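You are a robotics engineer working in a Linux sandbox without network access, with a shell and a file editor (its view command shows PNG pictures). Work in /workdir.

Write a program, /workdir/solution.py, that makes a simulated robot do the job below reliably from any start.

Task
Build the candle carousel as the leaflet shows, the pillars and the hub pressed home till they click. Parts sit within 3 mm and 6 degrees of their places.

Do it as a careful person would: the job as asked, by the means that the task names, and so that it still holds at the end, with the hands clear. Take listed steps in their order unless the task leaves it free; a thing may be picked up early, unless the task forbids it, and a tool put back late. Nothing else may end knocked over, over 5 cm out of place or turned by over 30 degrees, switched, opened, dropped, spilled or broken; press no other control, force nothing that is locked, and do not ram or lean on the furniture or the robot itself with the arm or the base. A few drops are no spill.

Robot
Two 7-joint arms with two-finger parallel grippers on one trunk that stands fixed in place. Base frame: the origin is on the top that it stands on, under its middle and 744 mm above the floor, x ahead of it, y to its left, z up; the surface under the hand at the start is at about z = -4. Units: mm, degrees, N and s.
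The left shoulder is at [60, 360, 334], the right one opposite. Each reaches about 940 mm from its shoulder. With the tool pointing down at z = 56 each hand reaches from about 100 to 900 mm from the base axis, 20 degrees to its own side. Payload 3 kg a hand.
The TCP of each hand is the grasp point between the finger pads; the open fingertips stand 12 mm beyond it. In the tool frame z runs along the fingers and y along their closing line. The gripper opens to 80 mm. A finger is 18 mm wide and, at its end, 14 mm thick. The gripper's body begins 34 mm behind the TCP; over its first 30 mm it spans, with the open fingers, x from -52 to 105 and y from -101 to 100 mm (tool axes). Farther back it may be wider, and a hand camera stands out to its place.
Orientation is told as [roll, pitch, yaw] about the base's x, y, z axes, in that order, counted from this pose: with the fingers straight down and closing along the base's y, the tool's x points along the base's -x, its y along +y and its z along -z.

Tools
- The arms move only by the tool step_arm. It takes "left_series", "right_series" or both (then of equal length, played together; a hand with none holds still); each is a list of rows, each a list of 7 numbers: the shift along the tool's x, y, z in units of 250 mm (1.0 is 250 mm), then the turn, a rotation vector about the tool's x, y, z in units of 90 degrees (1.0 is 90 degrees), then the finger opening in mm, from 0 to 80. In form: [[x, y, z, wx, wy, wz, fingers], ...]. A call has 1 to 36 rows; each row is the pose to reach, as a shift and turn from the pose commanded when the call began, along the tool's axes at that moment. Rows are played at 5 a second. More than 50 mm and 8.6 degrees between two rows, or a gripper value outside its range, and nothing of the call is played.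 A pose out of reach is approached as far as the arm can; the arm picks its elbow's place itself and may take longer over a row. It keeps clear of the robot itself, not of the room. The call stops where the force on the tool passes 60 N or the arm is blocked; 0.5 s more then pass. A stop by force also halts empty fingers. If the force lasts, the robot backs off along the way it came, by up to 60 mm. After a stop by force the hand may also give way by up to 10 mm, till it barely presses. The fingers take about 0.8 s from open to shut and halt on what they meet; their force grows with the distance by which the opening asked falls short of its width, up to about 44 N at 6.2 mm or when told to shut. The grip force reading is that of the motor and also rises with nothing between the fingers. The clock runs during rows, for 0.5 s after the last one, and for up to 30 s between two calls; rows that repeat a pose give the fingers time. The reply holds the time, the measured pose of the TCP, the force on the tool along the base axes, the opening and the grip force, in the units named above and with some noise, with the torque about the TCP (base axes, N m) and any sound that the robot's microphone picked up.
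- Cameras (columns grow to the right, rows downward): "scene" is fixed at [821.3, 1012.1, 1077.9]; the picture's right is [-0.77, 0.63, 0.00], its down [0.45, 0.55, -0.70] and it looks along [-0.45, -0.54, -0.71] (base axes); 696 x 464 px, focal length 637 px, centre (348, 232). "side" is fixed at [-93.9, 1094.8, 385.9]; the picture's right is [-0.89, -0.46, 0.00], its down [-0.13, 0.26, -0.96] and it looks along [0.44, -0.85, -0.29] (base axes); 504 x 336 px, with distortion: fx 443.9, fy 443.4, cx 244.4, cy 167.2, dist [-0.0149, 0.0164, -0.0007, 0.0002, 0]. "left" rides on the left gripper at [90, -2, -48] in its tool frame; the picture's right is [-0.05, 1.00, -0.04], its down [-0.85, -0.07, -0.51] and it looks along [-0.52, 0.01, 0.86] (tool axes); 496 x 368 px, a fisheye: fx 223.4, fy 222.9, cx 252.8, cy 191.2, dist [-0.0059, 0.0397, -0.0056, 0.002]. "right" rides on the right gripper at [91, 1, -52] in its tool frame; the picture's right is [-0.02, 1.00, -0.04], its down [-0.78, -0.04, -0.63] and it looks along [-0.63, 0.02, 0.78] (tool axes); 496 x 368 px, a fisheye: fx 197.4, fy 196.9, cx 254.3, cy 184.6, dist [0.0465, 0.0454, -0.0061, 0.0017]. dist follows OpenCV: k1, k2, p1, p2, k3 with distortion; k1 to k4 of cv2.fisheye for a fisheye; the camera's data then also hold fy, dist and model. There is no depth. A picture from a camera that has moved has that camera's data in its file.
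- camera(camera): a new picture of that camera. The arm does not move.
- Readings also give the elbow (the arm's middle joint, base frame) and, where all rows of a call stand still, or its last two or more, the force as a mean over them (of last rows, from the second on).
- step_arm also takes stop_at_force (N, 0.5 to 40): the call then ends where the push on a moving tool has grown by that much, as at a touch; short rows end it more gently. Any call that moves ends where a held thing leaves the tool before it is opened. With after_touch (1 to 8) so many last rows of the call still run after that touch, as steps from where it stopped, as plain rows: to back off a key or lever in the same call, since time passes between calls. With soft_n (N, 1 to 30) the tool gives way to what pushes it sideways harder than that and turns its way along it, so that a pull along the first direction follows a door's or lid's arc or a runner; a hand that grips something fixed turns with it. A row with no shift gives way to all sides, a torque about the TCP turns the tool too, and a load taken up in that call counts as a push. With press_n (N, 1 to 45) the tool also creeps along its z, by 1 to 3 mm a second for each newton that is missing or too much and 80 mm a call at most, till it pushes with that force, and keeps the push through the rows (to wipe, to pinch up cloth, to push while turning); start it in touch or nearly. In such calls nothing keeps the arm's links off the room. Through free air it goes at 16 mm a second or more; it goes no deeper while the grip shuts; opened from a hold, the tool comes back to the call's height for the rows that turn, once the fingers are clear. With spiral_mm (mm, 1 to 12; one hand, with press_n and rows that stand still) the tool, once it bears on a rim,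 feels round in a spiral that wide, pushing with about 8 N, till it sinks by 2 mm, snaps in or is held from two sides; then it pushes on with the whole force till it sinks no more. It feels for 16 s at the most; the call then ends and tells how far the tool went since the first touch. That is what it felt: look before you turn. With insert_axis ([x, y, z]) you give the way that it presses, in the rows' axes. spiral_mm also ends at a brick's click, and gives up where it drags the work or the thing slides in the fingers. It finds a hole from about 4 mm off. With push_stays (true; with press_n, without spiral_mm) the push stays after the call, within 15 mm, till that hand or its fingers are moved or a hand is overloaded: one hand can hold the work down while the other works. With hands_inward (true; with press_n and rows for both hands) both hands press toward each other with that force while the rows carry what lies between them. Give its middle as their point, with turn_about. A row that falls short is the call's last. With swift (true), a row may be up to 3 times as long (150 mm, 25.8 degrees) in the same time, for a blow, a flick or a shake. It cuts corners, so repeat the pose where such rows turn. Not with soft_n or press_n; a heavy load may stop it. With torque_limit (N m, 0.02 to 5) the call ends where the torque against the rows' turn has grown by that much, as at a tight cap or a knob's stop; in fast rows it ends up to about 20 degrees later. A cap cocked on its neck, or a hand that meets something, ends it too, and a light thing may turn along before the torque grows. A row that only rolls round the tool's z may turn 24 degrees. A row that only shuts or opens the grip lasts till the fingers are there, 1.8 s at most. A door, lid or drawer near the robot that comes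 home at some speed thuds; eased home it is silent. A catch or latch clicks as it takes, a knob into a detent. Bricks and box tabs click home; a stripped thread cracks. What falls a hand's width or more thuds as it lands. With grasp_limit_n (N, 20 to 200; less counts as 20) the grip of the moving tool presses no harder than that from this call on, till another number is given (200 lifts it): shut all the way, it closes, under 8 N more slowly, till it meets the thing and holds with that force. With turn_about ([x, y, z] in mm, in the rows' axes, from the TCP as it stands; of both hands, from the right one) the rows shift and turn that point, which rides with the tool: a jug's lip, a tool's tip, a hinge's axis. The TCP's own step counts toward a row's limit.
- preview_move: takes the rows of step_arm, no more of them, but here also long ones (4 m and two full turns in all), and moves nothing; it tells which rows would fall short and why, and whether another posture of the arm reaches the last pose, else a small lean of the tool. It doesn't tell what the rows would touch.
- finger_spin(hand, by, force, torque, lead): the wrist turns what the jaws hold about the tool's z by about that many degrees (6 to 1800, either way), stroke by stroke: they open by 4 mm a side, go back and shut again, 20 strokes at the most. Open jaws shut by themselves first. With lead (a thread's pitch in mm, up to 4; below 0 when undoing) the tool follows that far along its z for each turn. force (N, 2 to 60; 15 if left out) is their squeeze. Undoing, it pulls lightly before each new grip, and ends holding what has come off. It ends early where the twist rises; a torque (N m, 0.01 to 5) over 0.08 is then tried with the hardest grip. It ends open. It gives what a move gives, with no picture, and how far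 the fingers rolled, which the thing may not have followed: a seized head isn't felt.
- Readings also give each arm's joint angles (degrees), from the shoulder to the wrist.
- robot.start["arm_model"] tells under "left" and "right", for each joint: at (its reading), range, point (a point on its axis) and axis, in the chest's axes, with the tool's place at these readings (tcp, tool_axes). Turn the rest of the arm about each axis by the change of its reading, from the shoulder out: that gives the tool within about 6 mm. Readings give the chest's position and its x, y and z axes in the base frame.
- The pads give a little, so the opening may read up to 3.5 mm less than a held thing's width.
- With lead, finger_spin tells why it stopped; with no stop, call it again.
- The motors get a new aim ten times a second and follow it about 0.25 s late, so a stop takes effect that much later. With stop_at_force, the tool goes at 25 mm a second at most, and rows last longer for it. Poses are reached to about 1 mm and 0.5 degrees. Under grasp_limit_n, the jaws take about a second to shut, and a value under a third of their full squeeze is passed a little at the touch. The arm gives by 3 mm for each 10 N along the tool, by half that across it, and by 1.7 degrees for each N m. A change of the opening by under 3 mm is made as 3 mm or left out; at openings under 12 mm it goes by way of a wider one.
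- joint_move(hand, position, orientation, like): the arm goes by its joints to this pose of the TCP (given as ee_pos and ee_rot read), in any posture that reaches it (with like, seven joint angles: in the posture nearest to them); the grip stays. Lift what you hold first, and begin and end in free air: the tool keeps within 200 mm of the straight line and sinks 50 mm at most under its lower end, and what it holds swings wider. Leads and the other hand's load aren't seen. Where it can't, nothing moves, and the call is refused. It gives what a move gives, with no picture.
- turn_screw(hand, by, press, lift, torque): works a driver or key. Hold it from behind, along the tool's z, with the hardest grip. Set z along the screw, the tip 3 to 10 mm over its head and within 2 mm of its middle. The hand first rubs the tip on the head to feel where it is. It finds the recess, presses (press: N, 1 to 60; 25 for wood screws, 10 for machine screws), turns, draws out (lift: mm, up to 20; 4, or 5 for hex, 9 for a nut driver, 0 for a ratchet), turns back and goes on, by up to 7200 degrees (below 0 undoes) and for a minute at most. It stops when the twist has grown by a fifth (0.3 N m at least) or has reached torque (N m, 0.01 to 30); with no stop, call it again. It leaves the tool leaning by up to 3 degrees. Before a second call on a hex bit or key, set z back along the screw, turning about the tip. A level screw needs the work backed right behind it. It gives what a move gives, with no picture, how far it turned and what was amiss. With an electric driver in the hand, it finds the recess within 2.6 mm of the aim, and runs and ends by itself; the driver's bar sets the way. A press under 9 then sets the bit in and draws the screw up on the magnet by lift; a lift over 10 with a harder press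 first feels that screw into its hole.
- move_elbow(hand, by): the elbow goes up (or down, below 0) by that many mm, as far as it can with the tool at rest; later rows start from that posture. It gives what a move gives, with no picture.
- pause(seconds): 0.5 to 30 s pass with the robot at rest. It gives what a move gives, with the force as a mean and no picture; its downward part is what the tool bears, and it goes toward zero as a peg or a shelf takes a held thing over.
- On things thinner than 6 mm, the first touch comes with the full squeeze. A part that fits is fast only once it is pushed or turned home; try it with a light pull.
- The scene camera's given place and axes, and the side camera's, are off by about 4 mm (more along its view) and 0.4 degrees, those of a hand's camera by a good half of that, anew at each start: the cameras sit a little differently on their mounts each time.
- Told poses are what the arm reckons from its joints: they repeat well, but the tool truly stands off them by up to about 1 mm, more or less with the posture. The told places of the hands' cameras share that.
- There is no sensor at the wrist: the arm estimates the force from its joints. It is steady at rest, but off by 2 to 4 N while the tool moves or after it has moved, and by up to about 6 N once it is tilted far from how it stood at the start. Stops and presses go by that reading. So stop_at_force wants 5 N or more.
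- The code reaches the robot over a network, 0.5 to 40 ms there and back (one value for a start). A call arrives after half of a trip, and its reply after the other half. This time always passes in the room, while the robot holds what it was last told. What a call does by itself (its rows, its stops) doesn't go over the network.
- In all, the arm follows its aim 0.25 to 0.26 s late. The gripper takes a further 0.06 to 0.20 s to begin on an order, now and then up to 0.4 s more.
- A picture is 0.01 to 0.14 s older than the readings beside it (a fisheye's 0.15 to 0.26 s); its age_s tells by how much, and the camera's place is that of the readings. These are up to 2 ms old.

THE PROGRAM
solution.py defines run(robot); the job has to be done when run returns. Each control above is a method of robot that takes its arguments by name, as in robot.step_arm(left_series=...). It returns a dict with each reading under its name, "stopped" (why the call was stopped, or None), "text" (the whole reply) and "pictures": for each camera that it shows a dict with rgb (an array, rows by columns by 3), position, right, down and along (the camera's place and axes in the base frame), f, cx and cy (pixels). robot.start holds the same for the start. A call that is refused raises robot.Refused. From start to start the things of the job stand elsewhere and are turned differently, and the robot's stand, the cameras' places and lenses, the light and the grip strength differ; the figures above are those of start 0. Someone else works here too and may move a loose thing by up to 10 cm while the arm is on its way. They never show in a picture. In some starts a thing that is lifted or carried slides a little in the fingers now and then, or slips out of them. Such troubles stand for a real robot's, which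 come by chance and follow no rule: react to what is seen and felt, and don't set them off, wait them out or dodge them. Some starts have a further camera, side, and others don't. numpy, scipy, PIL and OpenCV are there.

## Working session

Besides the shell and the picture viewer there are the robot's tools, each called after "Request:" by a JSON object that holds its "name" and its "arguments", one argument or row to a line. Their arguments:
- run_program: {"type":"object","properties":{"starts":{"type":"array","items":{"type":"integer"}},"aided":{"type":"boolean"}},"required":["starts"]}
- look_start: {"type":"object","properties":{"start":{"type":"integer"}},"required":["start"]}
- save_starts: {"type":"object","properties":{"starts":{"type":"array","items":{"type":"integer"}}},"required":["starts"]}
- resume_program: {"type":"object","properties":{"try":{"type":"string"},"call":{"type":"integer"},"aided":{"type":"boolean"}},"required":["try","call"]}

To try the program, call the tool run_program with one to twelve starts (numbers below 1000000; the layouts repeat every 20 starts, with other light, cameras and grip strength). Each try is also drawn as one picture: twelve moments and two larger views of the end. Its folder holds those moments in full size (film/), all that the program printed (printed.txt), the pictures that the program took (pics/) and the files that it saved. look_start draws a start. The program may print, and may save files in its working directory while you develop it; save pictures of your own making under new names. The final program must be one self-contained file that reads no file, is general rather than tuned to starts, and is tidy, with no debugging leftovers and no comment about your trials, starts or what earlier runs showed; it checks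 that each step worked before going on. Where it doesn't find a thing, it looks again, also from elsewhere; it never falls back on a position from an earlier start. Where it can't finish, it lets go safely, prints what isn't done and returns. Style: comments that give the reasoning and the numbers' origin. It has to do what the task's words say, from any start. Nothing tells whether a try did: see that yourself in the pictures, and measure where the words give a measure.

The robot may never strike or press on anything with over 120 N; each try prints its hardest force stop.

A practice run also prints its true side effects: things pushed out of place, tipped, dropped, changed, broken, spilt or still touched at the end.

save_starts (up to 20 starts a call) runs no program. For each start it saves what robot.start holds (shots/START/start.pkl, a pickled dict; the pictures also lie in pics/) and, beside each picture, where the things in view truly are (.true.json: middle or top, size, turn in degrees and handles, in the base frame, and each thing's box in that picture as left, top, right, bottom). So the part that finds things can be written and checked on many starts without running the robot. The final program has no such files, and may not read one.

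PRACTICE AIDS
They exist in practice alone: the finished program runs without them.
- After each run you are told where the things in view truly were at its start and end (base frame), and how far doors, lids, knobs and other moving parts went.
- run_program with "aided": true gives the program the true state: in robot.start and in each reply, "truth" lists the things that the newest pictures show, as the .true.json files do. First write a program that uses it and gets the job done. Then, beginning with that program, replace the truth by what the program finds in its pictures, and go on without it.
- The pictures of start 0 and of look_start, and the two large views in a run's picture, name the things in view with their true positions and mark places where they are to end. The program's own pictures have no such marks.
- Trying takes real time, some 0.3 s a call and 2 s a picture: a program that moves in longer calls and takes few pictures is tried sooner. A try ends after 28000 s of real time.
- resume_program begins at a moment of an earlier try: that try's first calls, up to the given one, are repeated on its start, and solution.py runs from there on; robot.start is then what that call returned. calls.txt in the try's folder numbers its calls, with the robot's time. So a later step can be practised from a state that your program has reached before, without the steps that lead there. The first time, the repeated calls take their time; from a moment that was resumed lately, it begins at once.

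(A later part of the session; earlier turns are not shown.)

```bash
cd /workdir && cat src/k_build.py
```

```text
# ---------------------------------------------------------------------------
# Building
# ---------------------------------------------------------------------------
# The leaflet's steps, in its order. A place is (part, what it goes on, radius, angle, height, depth of the fit).
STEPS = [
    [("spindle", "base", 0, 0, 22, 24)],
    [("disc", "base", 0, 0, 51.3, 185.7)],
    [(kind, "disc", PEG_RING, angle, 6.3, 10.2) for kind, (_, angle) in SPOTS.items()],
    [("candle", "base", CANDLE_RING, angle, 22.8, 15.2) for angle in (30, 150, 270)],
    [("pillar", "base", PILLAR_RING, angle, 24, 16) for angle in (90, 210, 330)],
    [("crown", "base", 0, 0, 189.8, 46.6)],
    [("hub", "crown", 0, 0, 32.5, 14.5)],
    [("vane", "hub", VANE_RING, angle, 21, 18.2) for angle in range(0, 360, 60)],
]
CLICKING = ("pillar", "hub")
TIGHT = ("candle", *CLICKING)
HARDEST_PRESS = 50  # N; no fit needs more than 42, and the reading may be off by 6
CLICKS = {"click", "snap"}  # what the microphone may call it
ASIDE = {"disc": 110, "crown": 50, "hub": 50, "vane": 75}  # they hide their seats till they are moved this far
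# The fits have about 0.6 mm of play, and the pictures err most along the camera's view.
PROBES = [(0, 0), (1.3, 0), (-1.3, 0), (0, 1.3), (0, -1.3), (2.6, 0), (-2.6, 0)]
PATIENCE = 15  # setbacks with one part before the job is given up

Source = namedtuple("Source", "grip posture pose seat local")


class Builder:
    def __init__(self, robot):
        self.world = World()
        self.arms = left, right = [Arm(robot, name, self.world) for name in ("left", "right")]
        left.other, right.other = right, left
        self.lookout = Lookout(self.world, self.arms)
        self.seats, self.flaws = {}, []
        self.arm, self.source = left, None  # the arm at work, and where it took its part from
        self.tray_way_back = None

    def open_seats(self, step):
        """The seats of a step that are still empty."""
        scale = self.world.scale
        for kind, owner, radius, angle, height, depth in step:
            period = 120 if kind == "disc" else PERIODS.get(kind, 1)
            local = upright(polar(radius, angle, height) * scale, angle)
            self.seats.setdefault((kind, angle), Seat(kind, self.world.the(owner), local, depth * scale, period))
        seats = [self.seats[kind, angle] for kind, _, _, angle, _, _ in step]
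        return [seat for seat in seats if all(thing.seat is not seat for thing in self.world.things)]

    def build(self):
        setbacks = fumbles = 0  # since a seat was filled, and since a part was gripped
        while (seats := next(filter(None, map(self.open_seats, STEPS)), None)) or self.tray_way_back:
            try:
                if self.arm.has_slid:
                    self.sight_held(self.arm.look())
                self.lookout.find_lost(self.arm)
                if fumbles % 4 == 3:
                    self.put_back()
                    raise Changed("it was put down, as a fresh grip may do better")
                if not seats:
                    self.return_tray()
                elif not self.free_vanes(seats) and self.advance(seats) in seats:
                    setbacks = 0
            except Failed as failure:
                print(f"{seats[0].kind if seats else 'tray'}: {failure}")
                self.arm = self.arm.other if self.arm.other.held else self.arm
                setbacks, fumbles = setbacks + 1, fumbles + 1
                if setbacks > PATIENCE or isinstance(failure, Missing):
                    raise
            fumbles *= bool(self.arm.held)

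    def free_vanes(self, seats):
        """Slides the tray outward once all vanes left on it are too near the shoulder; tells whether it did."""
        arm, vanes = self.arms[1], [thing for thing in self.world.on_tray() if thing.kind == "vane"]
        if seats[0].kind != "vane" or self.arm.held or self.tray_way_back or not 0 < len(vanes) < COUNTS["vane"]:
            return False
        if max(norm((vane.pose[:3, 3] - arm.chain.shoulder)[:2]) for vane in vanes) > EASY_REACH:
            return False
        path = plan_tray_path(self.world, arm, vanes)
        if path:
            self.slide_tray(path, [path[0], self.world.the("tray").pose])
        return bool(path)

    def return_tray(self):
        self.slide_tray(self.tray_way_back, None)

    def slide_tray(self, path, way_back):
        """Drags the tray by its rack through these poses."""
        def level(T):
            return upright((*T[:2, 3], self.world.table), bearing(T[:3, 0]))

        def follow(T):
            for thing, place in places.items():
                thing.pose = level(T) @ place

        self.arm = arm = self.arms[1]
        tray = self.world.the("tray")
        stand = plan_tray_grip(self.world, arm, path)
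        arm.other.park()
        self.take_hold(stand, RACK_GRIP)
        grasp = inverse(level(tray.pose)) @ arm.pose
        places = {thing: inverse(level(tray.pose)) @ thing.pose for thing in [tray, *self.world.on_tray()]}
        try:
            # It weighs about 4 N, so a push of 15 N means that it has met something.
            if any(arm.feel(level(T) @ grasp, force=15) > 15 for T in path):
                way_back = way_back or path[-1:]
                raise Failed("the tray met something")
        finally:
            self.tray_way_back = way_back
            follow(arm.pose @ inverse(grasp))
            arm.grip(RACK_GRIP.opening)
            arm.move(shifted(arm.pose, 90 * UP))
        follow(self.sight(tray, [arm.look()]).pose)

    def plan(self, arms, things, seats):
        """The move that takes one of these like parts to a seat, or else to a socket to be gripped anew there."""
        world, kind = self.world, things[0].kind
        goals = [seat for seat in seats if seat.kind == kind]
        # The sockets are free till the pillars come.
        stages = [Seat(kind, world.the("base"), pose(polar(PILLAR_RING, angle, 39.5) * world.scale), 0, 60)
                  for angle in (90, 210, 330)]
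        if kind == "disc":
            if not (things[0].seat or (things[0].parent and self.source.grip is SIDE_GRIP)):
                return plan_move(world, arms, things, stages, GRIPS[kind])  # on the tray it lies too low for that grip
            if (move := plan_move(world, arms, things, goals, [SIDE_GRIP])).cost < 35:
                return move
            goals[0].period = 6  # it spins freely, so the turn that the leaflet shows is only the first choice
            return plan_move(world, arms, things, goals, [SIDE_GRIP])
        move = plan_move(world, arms, things, goals, GRIPS[kind])
        if kind in SPOTS and not things[0].staged and not (move.place and move.place.cost < 20):
            return plan_move(world, arms, things, stages, GRIPS[kind])
        return move

    def next_pick(self, seats):
        moves = []
        for kind in sorted({seat.kind for seat in seats}):
            things = [thing for thing in self.world.all(kind) if thing.seat not in self.seats.values()]
            fallen = [thing for thing in things if not thing.seat and self.world.is_fallen(kind, thing.pose)]
            if (move := self.plan(self.arms, things, seats)).pick:
                moves.append(move)
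            elif fallen and (move := plan_rescue(self.world, self.arms, fallen[0])).pick:
                return move
        if not moves:
            thing = (fallen or things)[0]
            thing.lost = thing.parent is None  # it may lie otherwise than was seen
            raise Failed("no hand can take it")
        # Of the figures, the one with the least room goes first, while the disc is still bare.
        return max(moves, key=lambda move: move.place.cost + move.cost - 3 * move.pick.cost)

    def next_for_held(self, seats):
        """Where the held part goes: to its seat or, if it is held by its foot, into the other hand."""
        arm, thing, move = self.arm, self.arm.held, NO_MOVE
        arm.other.park()
        if not any(self.source.grip is grip for grip in FOOT_GRIPS[thing.kind]):
            move = self.plan([arm], [thing], seats)
        else:
            meetings = meeting_poses(arm)
            while not move.pick and (view := arm.look_from(meetings)):
                self.sight_held(view)
                move = self.plan([arm.other], [thing], seats)
        if move is NO_MOVE:
            self.put_back()
            raise Changed("it was put down, as this grip leads nowhere")
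        return move

    def advance(self, seats):
        """Takes up the next part, or puts the held one in its seat; returns that part or that seat."""
        move = self.next_for_held(seats) if self.arm.held else self.next_pick(seats)
        stand = move.pick or move.place
        self.arm = stand.arm
        try:
            if not self.arm.other.held:
                self.arm.other.park()
            if move.pick:
                self.pick(stand, move.grip)
            else:
                self.place(stand)
        except Failed as failure:
            if not isinstance(failure, (Changed, Slipped)):
                self.world.failures.append(stand.tool)
                if move.pick and stand.subject.parent is None:
                    stand.subject.lost = True
            raise
        return stand.subject

    def sight(self, thing, views):
        """Corrects the pose of a thing, after that of what it is mounted on."""
        if thing.seat:
            self.sight(thing.parent, views)
        if thing.seat or thing.kind == "base":
            seen = self.world.sight_mounted(thing, views)
        else:
            seen = self.world.sight_loose(thing.kind, views, thing.pose, [thing])
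        if seen.agreement > (0.4 if thing.kind == "spindle" else 0.5):
            thing.pose = seen.pose
        elif seen.count > 100 or not (thing.seat or thing.kind == "base"):  # a held part may hide all of it
            if thing.seat and not thing.seat.depth:
                thing.attach(None)
            thing.lost = thing.parent is None
            raise Failed(f"the {thing.kind} does not show where it should be")
        return seen

    def sight_held(self, view, doubted=False):
        """Corrects the part's pose in the fingers."""
        arm, thing, taken = self.arm, self.arm.held, view.tool @ self.source.local
        views, others = [view], [*self.world.solids(), (view.hand, view.tool)]
        # Its errors are told at the TCP, with y along the closing line and z along the part.
        about = view.tool @ pose(axes=turn((0, bearing(self.source.local[[2, 0], 2]), 0)))
        spin = {"disc": 8, "crown": 8, "hub": 8, "vane": 4}.get(thing.kind, 0)  # a round neck rolls as the pads shut

        def fit(guess, doubt):
            return Sighting([(thing.shape, np.eye(4))], views, guess, doubt, others, about)

        def merit(rival):
            """The pictures and the opening must both agree, and a pose gains nothing by being half hidden."""
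            x, y, z = apply(inverse(view.tool) @ rival.pose, thing.shape.skin).T
            pinched = y[(np.abs(x) < 10) & (z > -9) & (z < 13)]
            misfit = not len(pinched) or not -2 < np.ptp(pinched) - arm.width < 6
            return 0.4 + (rival.agreement - 0.4) * min(1, (rival.count + 1) / (seen.count + 1)) - 0.2 * misfit

        def as_taken():
            """One view tells little along its own line, and the part's height was well known when it was taken."""
            sags = (0, -3, 3, -6, 6) if thing.kind == "vane" else (0,)  # under the weight of its blade
            return likeliest(fit(nudged(taken, vec(0, 0, 0, 0, sag, rolled), about), (1, 0.7, 0.4, 0.7, 1.5, spin))
                             for sag in sags for rolled in ((0, -12, 12) if thing.kind in THREADED else (0,)))

        def as_slid():
            """It may have slid down or turned, but only between the flat pads."""
            down = view.tool[:3, :3] @ unit(-view.tool[2, :3] * (1, 0, 1))
            hunted = (hunt(thing.shape, views, shifted(taken, down * slide), (2.5, 0, 3, 0, 5, spin), about, others)
                      for slide in range(0, 37, 6))
            return max((fit(T, (2, 0.7, 2, 0.7, 3, spin)) for T in (taken, *hunted)), key=merit)

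        seen, doubted = as_taken(), doubted or arm.has_slid
        if not doubted and (merit(seen) < 0.85 or norm((seen.pose - taken)[:3, 3]) > 2):
            doubted = merit(seen) < 0.6 or merit(as_slid()) > merit(seen) + 0.06
        if doubted:
            views += arm.other.look_across(thing.middle)
            seen = as_taken()
            if merit(slid := as_slid()) > merit(seen) + 0.08 / len(views) * (not arm.has_slid):
                seen, self.source = slid, self.source._replace(local=inverse(view.tool) @ slid.pose)
        arm.known_width = arm.width
        if seen.agreement < (0.4 if thing.kind == "spindle" else 0.5):
            raise Failed(f"the {thing.kind} does not show in the fingers as it was taken")
        thing.local, view.load[0] = inverse(view.tool) @ seen.pose, (thing.shape, seen.pose)
        return seen

    def take_hold(self, stand, grip):
        """Comes down on a thing, with a look from above, and shuts the fingers on it; returns the last view."""
        arm, thing = stand.arm, stand.subject
        arm.grip(grip.opening)
        arm.travel(stand.posture)
        views = [self.lookout.watch(arm)] + ([arm.other.look()] if arm.other.held else [])
        self.sight(thing, views)
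        goal, above = thing.pose @ stand.grasp, arm.pose
        stand.confirm(goal)
        arm.move(shifted(goal, 0.7 * (above - stand.tool)[:3, 3]))
        try:
            free, lying = arm.force, lean_of(thing.pose) > 45
            short, push = arm.feel(goal), (arm.force - free)[2]
            if short > (5 if lying else 2):
                raise Failed("the fingers touched something on their way down")
            if grounded := lying and (short > 1.2 or push > 4):  # they would drag the tray as they shut
                arm.move(shifted(arm.pose, UP * (1.5 + 0.3 * max(push, 0))))
            views.append(arm.look())
            self.sight(thing, views)
            goal = thing.pose @ stand.grasp
            if lying:
                goal[2, 3] = max(goal[2, 3], arm.pose[2, 3] - (not grounded))
            arm.settle(goal)
            arm.grip(0, grasp_limit_n=20 if thing.kind in SPOTS else 200)  # a hard grip squeezes a taper out
            # Under the full squeeze the pads give by up to 3.5 mm.
            if not -5 < arm.width - grip.width * self.world.scale < 2 or arm.width < 2:
                raise Failed(f"the fingers shut to {arm.width:.1f} mm")
        except Failed:
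            arm.grip(grip.opening)
            arm.move(above)
            raise
        return views[-1]

    def pick(self, stand, grip):
        arm, giver, thing = stand.arm, stand.arm.other, stand.subject
        before = self.take_hold(stand, grip)
        self.source = Source(grip, stand.posture, thing.pose, thing.seat, inverse(arm.pose) @ thing.pose)
        handed, way_out = giver.held, thing.pose[:3, 2] if lean_of(thing.pose) < 7 else UP
        thing.attach(arm)
        arm.known_width = arm.width
        if handed:
            self.source = self.source._replace(posture=None, pose=pose(thing.pose[:3, 3]))
            giver.grip(giver.width + 10)
            giver.move(giver.pose @ pose((0, 0, -HAND_GAP)), 80)
        elif thing.kind in RACKED:
            arm.move(shifted(arm.pose, way_out * 30), 25)
            if way_out is not UP and self.world.rack_has_risen(thing, self.source.pose, before, arm.look()):
                self.put_back()
                raise Failed("it jammed in its hole")
        else:
            arm.move(shifted(arm.pose, way_out * 8), 50)

    def put_back(self):
        """Sets the held part down: where it stood or, if it had fallen, where there is more room."""
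        arm, thing, source = self.arm, self.arm.held, self.source
        fallen = not source.seat and self.world.is_fallen(thing.kind, source.pose)
        rest = fallen and plan_rest(self.world, arm, source.pose).place
        if not rest and source.posture is None:
            raise Failed("there is no room to put it down")
        arm.other.park()
        if rest or norm((thing.pose - source.pose)[:2, 3]) > 10:
            arm.travel((rest or source).posture)
        above = arm.pose
        if thing.kind in RACKED and not fallen:
            self.enter(arm, shifted(source.pose, UP * 27), shifted(source.pose, -UP))
        else:
            goal = rest.tool if rest else source.pose @ inverse(thing.local)
            arm.settle(shifted(goal, 12 * UP))
            arm.feel(shifted(goal, -2 * UP), 15)
        thing.attach(source.seat and source.seat.owner, source.seat)
        if not fallen:
            thing.pose = source.pose
        arm.grip(arm.width + 16)
        arm.move(above)
        thing.lost = fallen  # it may roll

    @staticmethod
    def enter(arm, outside, inside):
        """Lowers the held part from one pose toward another; where it meets a rim, it tries a little aside."""
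        thing = arm.held
        for ahead, aside in PROBES:
            probe = turn(UP * (bearing(arm.pose[:3, 1]) - 90)) @ (ahead, aside, 0)
            arm.settle(shifted(outside, probe), thing.local)
            arm.feel(shifted(inside, probe) @ inverse(thing.local), 12)
            if (outside - thing.pose)[2, 3] > min(7, (outside - inside)[2, 3] - 4):
                return
        arm.move(shifted(arm.pose, 15 * UP), 50)
        raise Failed("it found no way in")

    def place(self, stand):
        arm, seat, thing = stand.arm, stand.subject, stand.arm.held
        spun = stand.grasp @ thing.local  # the part's turn in its seat
        threaded = thing.kind in THREADED and seat.depth > 0
        spindle = self.world.the("spindle")

        def over(height, share=0):
            """The part's pose over its seat; by share it follows the lean of the spindle's tip."""
            tip = apply(spindle.pose, UP * spindle.shape.skin[:, 2].max())
            return shifted(seat.pose @ pose(UP * height) @ spun, share * (tip - seat.pose[:3, 3]) * (1, 1, 0))

        try:
            arm.travel(stand.posture)
            views = [self.lookout.watch(arm)]
            self.sight_held(views[0])
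            if thing.kind in ("disc", "hub"):  # they spin freely, so the hand keeps its turn however they have rolled
                spun = upright((0, 0, 0), bearing((stand.grasp @ thing.local)[:3, 0]))
            if thing.kind in ASIDE and seat.depth:
                views += arm.look_past(ASIDE[thing.kind])
            self.sight(seat.owner, views)
            if threaded:
                self.sight(spindle, views)
            stand.confirm(over(0) @ inverse(thing.local))
            arm.settle(over(seat.depth + 8, threaded), thing.local)
            views.append(arm.look())
            self.sight_held(views[-1])
            if not threaded:
                self.sight(seat.owner, views)
            self.insert(seat, over, threaded)
        except Slipped as failure:
            if norm((thing.pose - seat.pose)[:2, 3]) > 10:
                raise
            print(failure)  # from so near it may well have dropped into its seat
        unpressed, thing.lost = thing.lost and thing.kind in TIGHT, False
        thing.staged = not seat.depth
        thing.attach(seat.owner, seat)
        thing.pose = over(0) @ pose(axes=turn((0, 2 * (thing.kind == "vane"), 0)))  # a vane droops in its hole
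        arm.grip(arm.width + (9 if thing.kind in ("vane", *SPOTS) else 16))
        for goal in [shifted(arm.pose, shift) for shift in stand.retreat]:
            arm.move(goal)
        views = [arm.look()]
        self.check(thing, views, unpressed)
        if thing.kind in ("spindle", "disc", *SPOTS) and seat.depth:  # its lean follows the load
            self.sight(spindle, views)

    def insert(self, seat, over, threaded):
        """Takes the held part from just over its seat all the way in, or back up."""
        arm, thing = self.arm, self.arm.held
        above, arm.heard = arm.pose, set()
        if threaded and thing.kind != "hub":
            self.enter(arm, over(seat.depth + 2.5, 1), over(seat.depth - 22, 1))
            # Once the tip is through, the part stands the spindle upright.
            for height, speed in ((seat.depth - 24, 12), (15, 25)):
                if arm.feel(over(height) @ inverse(thing.local), speed) > 3:
                    arm.move(above, 50)
                    raise Failed("it caught on the spindle")
            self.enter(arm, over(14), over(-1.5))
        else:
            self.enter(arm, over(seat.depth + 2.5, threaded), over(-1.5))
        if seat.height_of(thing) < seat.depth - 3 and (thing.kind in TIGHT or seat.height_of(thing) > 1.5):
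            self.press(arm, seat)
        if arm.heard & CLICKS or thing.kind == "spindle":  # once in its bearing, that sinks by its own weight
            return
        if seat.height_of(thing) > 2.5:  # it is wedged, or it is home and has slid in the fingers
            self.sight_held(arm.look(), doubted=True)
            self.rock(seat, over)
        if (short := seat.height_of(thing)) > 2.5:
            arm.move(above, 50)
            raise Failed(f"it stopped {short:.1f} mm above its place")
        if thing.kind in CLICKING and not arm.heard & CLICKS:
            self.flaws.append(f"a {thing.kind} was pressed with {HARDEST_PRESS} N, but no click was heard")

    def rock(self, seat, over):
        """Leans a wedged part to each side in turn and pushes on; pulled out, it would lift what it sticks in."""
        arm, thing = self.arm, self.arm.held
        for lean in [(0, 0)] if thing.kind in TIGHT else [(0, 0), (0, 2.5), (0, -2.5), (2, 0), (-2, 0), (0, 0)]:
            height = seat.height_of(thing)
            if not 2 < height < min(seat.depth - 3, 20) or arm.heard & CLICKS:
                return
            leaning = over(height + 1) @ pose(axes=turn((*lean, 0))) @ inverse(thing.local)
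            arm.line(leaning, 12)
            arm.feel(shifted(leaning, -UP * (height + 2.5)), 12)
            if thing.kind in TIGHT or seat.height_of(thing) > 1.5:
                self.press(arm, seat)

    def sits_right(self, thing, views, least):
        """Whether the views show a mounted part within the task's 3 mm and 6 degrees, and that sighting."""
        self.sight(thing.parent, views)
        seen = self.world.sight_mounted(thing, views)
        off = inverse(thing.seat.pose) @ seen.pose
        return seen.agreement > least and norm(off[:3, 3]) < 3 and lean_of(off) < 6, seen

    def check(self, thing, views, unpressed):
        """A part that isn't fast in its seat, not even as seen from other sides, is to be taken up again."""
        right, seen = self.sits_right(thing, views, 0.65)
        if not right:
            right, seen = self.sits_right(thing, views + self.arm.look_around(thing.middle, 170), 0.45)
        shows = seen.agreement > 0.45
        if not unpressed and (right or (shows and not thing.seat.depth)):
            return
        if not unpressed and (thing.kind in CLICKING or (shows and thing.kind in THREADED)):
            self.flaws.append(f"a {thing.kind} does not show right in its place")  # pulling at it would lift the rest
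        elif shows:
            owner = thing.seat.owner
            thing.pose, thing.seat = seen.pose, Seat(thing.kind, owner, inverse(owner.pose) @ seen.pose, 0, 360)
            raise Failed("it does not sit right")
        else:
            thing.attach(None)
            thing.lost = True
            raise Failed("it has not stayed in its place")

    def press(self, arm, seat):
        """Presses the held part home. The arm gives way, so that a step of 3 mm adds only some 7 N."""
        thing, start, rest, aim = arm.held, arm.pose, arm.force, arm.pose
        most = HARDEST_PRESS if thing.kind in TIGHT else 14
        for _ in range(16):
            # Each step also undoes the arm's giving way sideways, which would tilt the part.
            before, goal = arm.pose, pose((*start[:2, 3], arm.pose[2, 3] - 3), start[:3, :3])
            if arm.heard & CLICKS:
                break
            if arm.line(goal)["stopped"]:
                return  # the robot has backed off by itself
            aim, force = aim @ inverse(before) @ goal, norm(arm.force - rest)
            # On its floor it stops the hand, or from some 20 N on it slides in the fingers.
            on_its_floor = seat.height_of(thing) < (0.7 if force > 16 and (before - arm.pose)[2, 3] < 0.4 else -3)
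            if force > most or (on_its_floor and thing.kind not in CLICKING):
                break
        arm.line(arm.pose @ inverse(aim) @ arm.pose)  # the aim comes back to where the tool is

    def let_go(self):
        """Opens the hand only once its part bears on something: its old place, or else whatever is below."""
        try:
            self.put_back()
        except Failed:
            if self.arm.held:
                drop = self.arm.held.skin[:, 2].min() - self.world.table
                self.arm.feel(shifted(self.arm.pose, -UP * drop))
                self.arm.held.attach(None)
                self.arm.grip(self.arm.width + 16)

    def park(self):
        self.arm.park()
        self.arm.other.park()

    def finish(self):
        """Leaves the hands empty and clear, and tells what isn't done."""
        for step, due in ((self.let_go, self.arm.held), (self.return_tray, self.tray_way_back), (self.park, True)):
            try:
                if due:
                    step()
            except Failed as failure:
                self.flaws.append(str(failure))
        done = [key for key, seat in self.seats.items() if any(thing.seat is seat for thing in self.world.things)]
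        left = [kind for step in STEPS for kind, _, _, angle, _, _ in step if (kind, angle) not in done]
        if any(hub.seat and lean_of(hub.pose) > 3.5 for hub in self.world.all("hub")):  # the crown holds it to 1 degree
            self.flaws.append("the spindle leans, as if it had left its bearing")
        if left:
            self.flaws.append("not mounted: " + ", ".join(left))
        print("Not done: " + "; ".join(self.flaws) if self.flaws else "The carousel is built.")


def run(robot):
    builder = Builder(robot)
    try:
        builder.lookout.survey()
        builder.build()
    except Failed as failure:
        builder.flaws.append(str(failure))
    builder.finish()
```

```bash
cd /workdir && cat src/h_arm.py
```

```text
# ---------------------------------------------------------------------------
# An arm: its readings, its clearance from things, and moves that keep that clearance
# ---------------------------------------------------------------------------
CAMERA_POST = np.array([(20, 0, 40, 65), (-20, 0, 200, 45), (-60, 0, 360, 45)], float)  # between the shoulders
BERTH = 50  # the robot lets its arms come no closer to each other
WRIST_BERTH = 270  # nor a wrist to the other shoulder
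TRAVEL_GAP = 22  # kept from everything on the way, where the path is known less well than at its ends


class Arm:
    def __init__(self, robot, name, world):
        self.robot, self.name, self.world = robot, name, world
        self.side = 1 if name == "left" else -1
        self.other = None
        self.rest = pose((240, 690 * self.side, 470), tool_axes(60 * self.side))  # out of the other arm's way
        start = robot.start
        chest = pose(start["chest position"], np.array(start["chest axes"], float).T)
        self.chain = Chain(start["arm_model"][name], chest)
        self.read(start)
        self.opening, self.heard = 80.0, set()
        self.known_width = 0.0  # the opening when the held part was last seen
        self.camera = Camera(start["pictures"][name], self.pose)
        self.barred = np.zeros((0, 4))  # balls round the points to which the robot found no way
        self._hands = {}

    def read(self, reply):
        axes = Rotation.from_euler("xyz", reply[self.name + "_ee_rot"], degrees=True).as_matrix()
        self.pose = pose(reply[self.name + "_ee_pos"], axes @ FINGERS_DOWN)
        self.joints = vec(*reply[self.name + "_joint angles"])
        self.force = vec(*reply[self.name + "_wrist_force"])
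        self.width = reply[self.name + "_gripper_width"]

    def call(self, control, **arguments):
        try:
            reply = getattr(self.robot, control)(**arguments)
        except self.robot.Refused as refusal:
            raise Refused(f"{control} was refused: {refusal}") from None
        self.read(reply)
        self.other.read(reply)
        self.heard |= set(re.findall("[a-z]+", str(reply.get("heard", ""))))
        holder = self.other if self.other.held else self
        thing = holder.held
        # The thinnest part, the spindle, reads 3.5 to 6 mm, and the fingers may shut on it when another part leaves.
        if thing and holder.width < (8 if thing.kind in THREADED else 2):
            thing.attach(None)
            thing.lost, thing.staged = True, False
            holder.grip(holder.known_width + 4)
            raise Slipped(f"the {thing.kind} left the fingers")
        return reply

    @property
    def held(self):
        return next((thing for thing in self.world.things if thing.parent is self), None)

    @property
    def has_slid(self):
        return self.held and abs(self.width - self.known_width) > 1

    def look(self):
        self.call("pause", seconds=0.5)  # a picture is up to 0.26 s older than its readings
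        view = View(self.camera, self.robot.camera(camera=self.name)["pictures"][self.name], self.width)
        view.load = self.riders(self.pose)[1:] + [(finger_shape(self.other.width), self.other.pose)]
        return view

    def line(self, path, speed=150.0, dwell=0, **options):
        """Moves straight to a pose, or through a list of them, at speed (mm/s), then stands for dwell rows."""
        stops = [np.eye(4), *(inverse(self.pose) @ np.reshape(path, (-1, 4, 4)))]
        rows = []
        for A, B in zip(stops, stops[1:]):
            count = max(5 * norm((B - A)[:3, 3]) / speed, norm(turn_of(A[:3, :3].T @ B[:3, :3])) / 8)
            count = int(np.clip(np.ceil(count), 1, (36 - dwell) // (len(stops) - 1)))
            poses = [between(A, B, (k + 1) / count) for k in range(count)]
            rows += [np.r_[T[:3, 3] / 250, turn_of(T[:3, :3]) / 90, self.opening].tolist() for T in poses]
        return self.call("step_arm", **{self.name + "_series": rows + rows[-1:] * dwell}, **options)

    def move(self, path, speed=150.0):
        """A move through free air."""
        self.expect_arrival(self.line(path, speed), np.reshape(path, (-1, 4, 4))[-1])

    def expect_arrival(self, reply, goal):
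        if reply["stopped"] or norm((goal - self.pose)[:3, 3]) > 6:
            self.call("pause", seconds=1)  # emptied fingers need this long to show it
            if not self.has_slid:
                raise Failed(f"the {self.name} arm stopped: {reply['stopped'] or 'out of reach'}")
        if self.has_slid:
            raise Changed(f"the {self.held.kind} slid in the fingers")

    def feel(self, goal, speed=25.0, force=7):
        """A slow straight move that ends at a touch; tells by how many mm it fell short.

        The force reading is off by up to 4 N in motion, so a touch counts only if it comes again in its place.
        """
        for _ in range(4):
            before = self.pose
            if not self.line(goal, speed, stop_at_force=force)["stopped"] or norm((self.pose - before)[:3, 3]) < 1.5:
                break
        return norm((goal - self.pose)[:3, 3])

    def settle(self, goal, carried=np.eye(4)):
        """Brings a frame that rides on the tool to goal, mending what the joints' friction leaves over."""
        free = self.force
        self.move(goal @ inverse(carried), 100)
        for _ in range(3):
            miss = goal[:3, 3] - (self.pose @ carried)[:3, 3]
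            if (norm(miss[:2]) < 0.25 and abs(miss[2]) < 0.6) or norm(self.force - free) > 9:
                break
            self.move(shifted(self.pose, miss))

    def grip(self, opening, **options):
        opening = float(np.clip(opening, 0, 80))
        if opening != self.opening:
            self.opening = opening
            self.line(self.pose, dwell=1, **options)

    def hand(self, opening):
        key = round(opening), *self.camera.mount[:3, 3].round()
        if key not in self._hands:
            self._hands[key] = hand_shape(key[0], vec(*key[1:]))
        return self._hands[key]

    def links(self, joints):
        """Balls that cover the forearm and the wrist."""
        tool, points, axes = self.chain.forward(joints)
        elbow, wrist, cheek = points[3], points[4], points[4] - 75 * axes[5]
        balls = [(*elbow, 85), (*wrist, 75), (*cheek, 62), (*apply(tool, (0, 0, -215)), 62)]
        return np.array(balls + [(*(elbow + share * (cheek - elbow)), 70) for share in (0.25, 0.5, 0.75)])

    def fixtures(self, without=()):
        """Balls that cover the things, the post and the shoulders."""
        columns = [(*arm.chain.shoulder[:2], z, radius + berth) for arm, berth in ((self, 0), (self.other, BERTH))
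                   for z, radius in ((30, 85), (110, 75), (190, 75), (arm.chain.shoulder[2], 100))]
        return np.vstack([self.world.obstacles(without), CAMERA_POST, columns])

    def surroundings(self):
        """Balls that cover all that this arm must keep off: the fixtures and the other arm."""
        hand = apply(self.other.pose, self.other.hand(80).skin[::6])
        other = np.vstack([self.other.links(self.other.joints), np.c_[hand, np.zeros(len(hand))]])
        load = self.other.held.skin if self.other.held else np.zeros((0, 3))
        return np.vstack([self.fixtures(), self.barred, other + (0, 0, 0, BERTH), np.c_[load, np.zeros(len(load))]])

    def gap(self, shape, T, balls):
        """How far a shape at T stays from the balls, up to 30 mm."""
        near = balls[norm(balls[:, :3] - apply(T, shape.middle)) - balls[:, 3] < shape.radius + 30]
        centres, big = apply(inverse(T), near[:, :3]), near[:, 3] > 30
        distance = shape.distance(centres)
        if big.any():  # that bound is too low so far from the shape
            distance[big] = cdist(centres[big], shape.skin).min(1)
        return (distance - near[:, 3]).min(initial=30)

    def link_gap(self, joints, balls):
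        links = self.links(joints)
        gaps = (cdist(links[:, :3], balls[:, :3]) - balls[:, 3]).min(1)
        return min((np.minimum(gaps, links[:, 2] - self.world.table) - links[:, 3]).min(),
                   norm(links[1, :3] - self.other.chain.shoulder) - WRIST_BERTH)

    def riders(self, tool):
        return [(self.hand(self.width), tool)] + ([(self.held.shape, tool @ self.held.local)] if self.held else [])

    def laden(self, shape, local):
        """A stand-in for this arm, for working out its ways before it has taken a part."""
        twin = copy(self)
        twin.riders = lambda tool: [*self.riders(tool), (shape, tool @ local)]
        return twin

    def room(self, tool, balls):
        """How far the hand and what it holds stay from the balls and above what isn't known."""
        return min(min(self.gap(shape, T, balls), apply(T, shape.skin)[:, 2].min() - self.world.floor)
                   for shape, T in self.riders(tool))

    def rooms(self, tool, balls):
        """How far they stay from the things, and from the robot, whose balls are the big ones."""
        return vec(*(min(self.gap(shape, T, balls[(balls[:, 3] > 30) == big]) for shape, T in self.riders(tool))
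                     for big in (False, True)))

    def is_clear(self, joints, balls):
        return self.room(self.chain.forward(joints)[0], balls) > TRAVEL_GAP and self.link_gap(joints, balls) > 5

    def can_step(self, goal):
        """Whether a short straight move to goal is free and within reach."""
        joints, balls = self.chain.solve(goal, self.joints), self.surroundings()
        return (self.chain.is_easy(joints) and self.link_gap(joints, balls) > 5
                and all(self.room(between(self.pose, goal, share), balls) > 8 for share in (0.25, 0.5, 0.75, 1)))

    def ways_up(self, joints, balls):
        """Yields the ways from this posture up into clear air, as (tool poses, last posture).

        They bend aside where they must, first of all away from a shoulder, which bulges and folds the elbow.
        """
        path = [self.chain.forward(joints)[0]]
        outward = bearing(min((path[0][:3, 3] - arm.chain.shoulder for arm in (self, self.other)), key=norm))
        room = self.rooms(path[0], balls)
        for _ in range(10):
            if self.is_clear(joints, balls):
                yield path, joints
            for angle, aside in [(0, 0), *product((0, 180, 90, -90, 45, -45), (15, 35))]:
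                T = shifted(path[-1], polar(aside, outward + angle, 40))
                higher, needed = self.chain.solve(T, joints), np.minimum(8, room if aside else room - 4)
                if (self.chain.is_easy(higher) and self.link_gap(higher, balls) > min(0, self.link_gap(joints, balls))
                        and all((self.rooms(between(path[-1], T, share), balls) > needed).all()
                                for share in ((0.33, 0.67, 1) if aside else (1,)))):
                    break
            else:
                return
            path, joints = [*path, T], higher

    def can_leave(self, joints, balls):
        """Whether a way up leads as high as most things reach."""
        return any(path[-1][2, 3] > self.world.table + 200 for path, _ in self.ways_up(joints, balls))

    def route(self, start, posture):
        """The lowest way between postures: (path up, postures before and after crossing over, path down), or None."""
        balls = self.surroundings()
        pairs = product(self.ways_up(start, balls), self.ways_up(posture, balls))
        for (up, first), (down, last) in sorted(pairs, key=lambda pair: np.hypot(len(pair[0][0]), len(pair[1][0]))):
            shares = np.linspace(0, 1, 3 + int(np.abs((last - first) * (2, 2, 2, 2, 1, 1, 0.5)).max() / 4))
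            if all(self.is_clear(first + share * (last - first), balls) for share in [*shares[3::4], *shares]):
                return up[1:], first, last, down[-2::-1]
        return None

    def climb(self):
        """Backs out of a tight spot step by step, each toward the most room; tells whether the hand has moved.

        Upward and along the fingers it may leave the elbow to the robot; sideways it goes only in an easy posture.
        """
        def merit(way):
            room = np.min([self.rooms(shifted(self.pose, far * way), balls) for far in (13, 27, 40)], axis=0)
            joints = self.chain.solve(shifted(self.pose, 40 * way), self.joints)
            easy = self.chain.is_easy(joints) and self.link_gap(joints, balls) > min(0, self.link_gap(self.joints, balls))
            if (room < needed).any() or not (easy or any(way is other for other in ways[:2])):
                return -np.inf
            return room.sum() + 20 * way[2] + (easy and 40 + 40 * self.can_leave(joints, balls))

        balls, start = self.surroundings(), self.pose
        needed = np.minimum(3, self.rooms(start, balls) - 4)
        for _ in range(8):
            ways = [UP, -self.pose[:3, 2], *(unit(polar(1, angle, 0.2)) for angle in range(0, 360, 45))]
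            if self.can_leave(self.joints, balls) or merit(way := max(ways, key=merit)) == -np.inf:
                break
            self.move(shifted(self.pose, 40 * way), 100)
        return norm((self.pose - start)[:3, 3]) > 10

    def travel(self, posture, route=None):
        """Rises as far as needed, crosses over by the joints and comes down to the posture."""
        route = route or self.route(self.joints, posture) or (self.climb() and self.route(self.joints, posture))
        if not route:
            # A detour with the hand high up and far out, where it has room to turn.
            via = (self.joints + posture) / 2
            via[1:6] = -10, 0, 100, 0, 90
            first, route = self.route(self.joints, via), self.route(via, posture)
            if not (first and route):
                raise Failed(f"the {self.name} arm has no free way")
            self.travel(via, first)
        up, first, last, down = route
        if up:
            self.move(up, 210)
            if np.abs(self.joints - first).max() > 25:  # the robot has put its elbow elsewhere
                return self.travel(posture)
        # Short legs keep the robot's own path close to the one that was checked.
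        first = self.joints
        legs = 1 + int(np.abs((last - first) * (1, 1, 1, 1, 1, 1, 0.5)).max() / 80)
        for leg in range(1, legs + 1):
            self.swing(first + (last - first) * leg / legs)
        self.barred = self.barred[:0]
        if down:
            self.move(down)

    def swing(self, joints):
        T = self.chain.forward(joints)[0]
        angles = Rotation.from_matrix(T[:3, :3] @ FINGERS_DOWN).as_euler("xyz", degrees=True)
        try:
            reply = self.call("joint_move", hand=self.name, position=T[:3, 3].tolist(),
                              orientation=angles.tolist(), like=joints.tolist())
        except Refused:
            self.barred = np.vstack([self.barred, (*T[:3, 3], 40)])
            raise
        self.expect_arrival(reply, T)

    @property
    def is_parked(self):
        return norm(self.rest[:3, 3] - self.pose[:3, 3]) < 30

    def park(self):
        if not self.is_parked:
            self.travel(self.chain.postures(self.rest)[0])

    def viewpoint(self, eye, yaw, tilt):
        """The tool's pose that brings the camera to eye."""
        axes = tool_axes(yaw, tilt)
        return pose(eye - axes @ self.camera.mount[:3, 3], axes)

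    def look_from(self, choices):
        """A view from the first of these tool poses that can be reached, else None."""
        balls = self.surroundings()
        for goal in choices:
            for posture in self.chain.postures(goal)[:1] if self.room(goal, balls) > TRAVEL_GAP else []:
                route = self.is_clear(posture, balls) and self.route(self.joints, posture)
                if route:
                    self.travel(posture, route)
                    return self.look()
        return None

    def look_past(self, distance):
        """Views from both sides of where the hand stands, past what it holds."""
        here, views = self.pose, []
        ahead = bearing(here[:3, 1]) - 90
        for side in (-1, 1):
            choices = (shifted(here, polar(distance, ahead + side * angle, up)) for up in (0, 15) for angle in (60, 90, 30))
            aside = next(filter(self.can_step, choices), None)
            if aside is not None:
                self.move(aside)
                views.append(self.look())
                self.move(here)
        return views

    def look_at(self, point, distances, turns):
        """A view of a point, from the first distance and (yaw, tilt) of the hand that can be reached, as a list."""
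        ray = unit(vec(-0.4, 0, 1))  # along it, in the tool's frame, the camera looks well past the fingers
        view = self.look_from(self.viewpoint(point - far * (tool_axes(*turned) @ ray), *turned)
                              for far, turned in product(distances, turns))
        return [view] if view else []

    def look_around(self, point, distance=260.0, sides=(-50, 50)):
        """Views of a point from above, one from each side of the line from the shoulder."""
        heading, views = bearing(point - self.chain.shoulder), []
        for side in sides:
            turns = [(heading + share * side, tilt) for share, tilt in ((1, 0), (1.7, 0), (1, 15), (0.5, 40))]
            views += self.look_at(point, distance + vec(0, 70, 150, 250), turns)
        return views

    def look_across(self, point):
        """A view from the side, under the other hand, after which this arm parks again."""
        facing = bearing(self.chain.shoulder - point)  # tilted at this yaw, the fingers point away from the shoulder
        turns = product(facing - self.side * vec(40, 70, 10, 100, -30), (80, 95, 60))
        views = self.look_at(point, (230, 290, 360), list(turns))
        self.park()
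        return views
```

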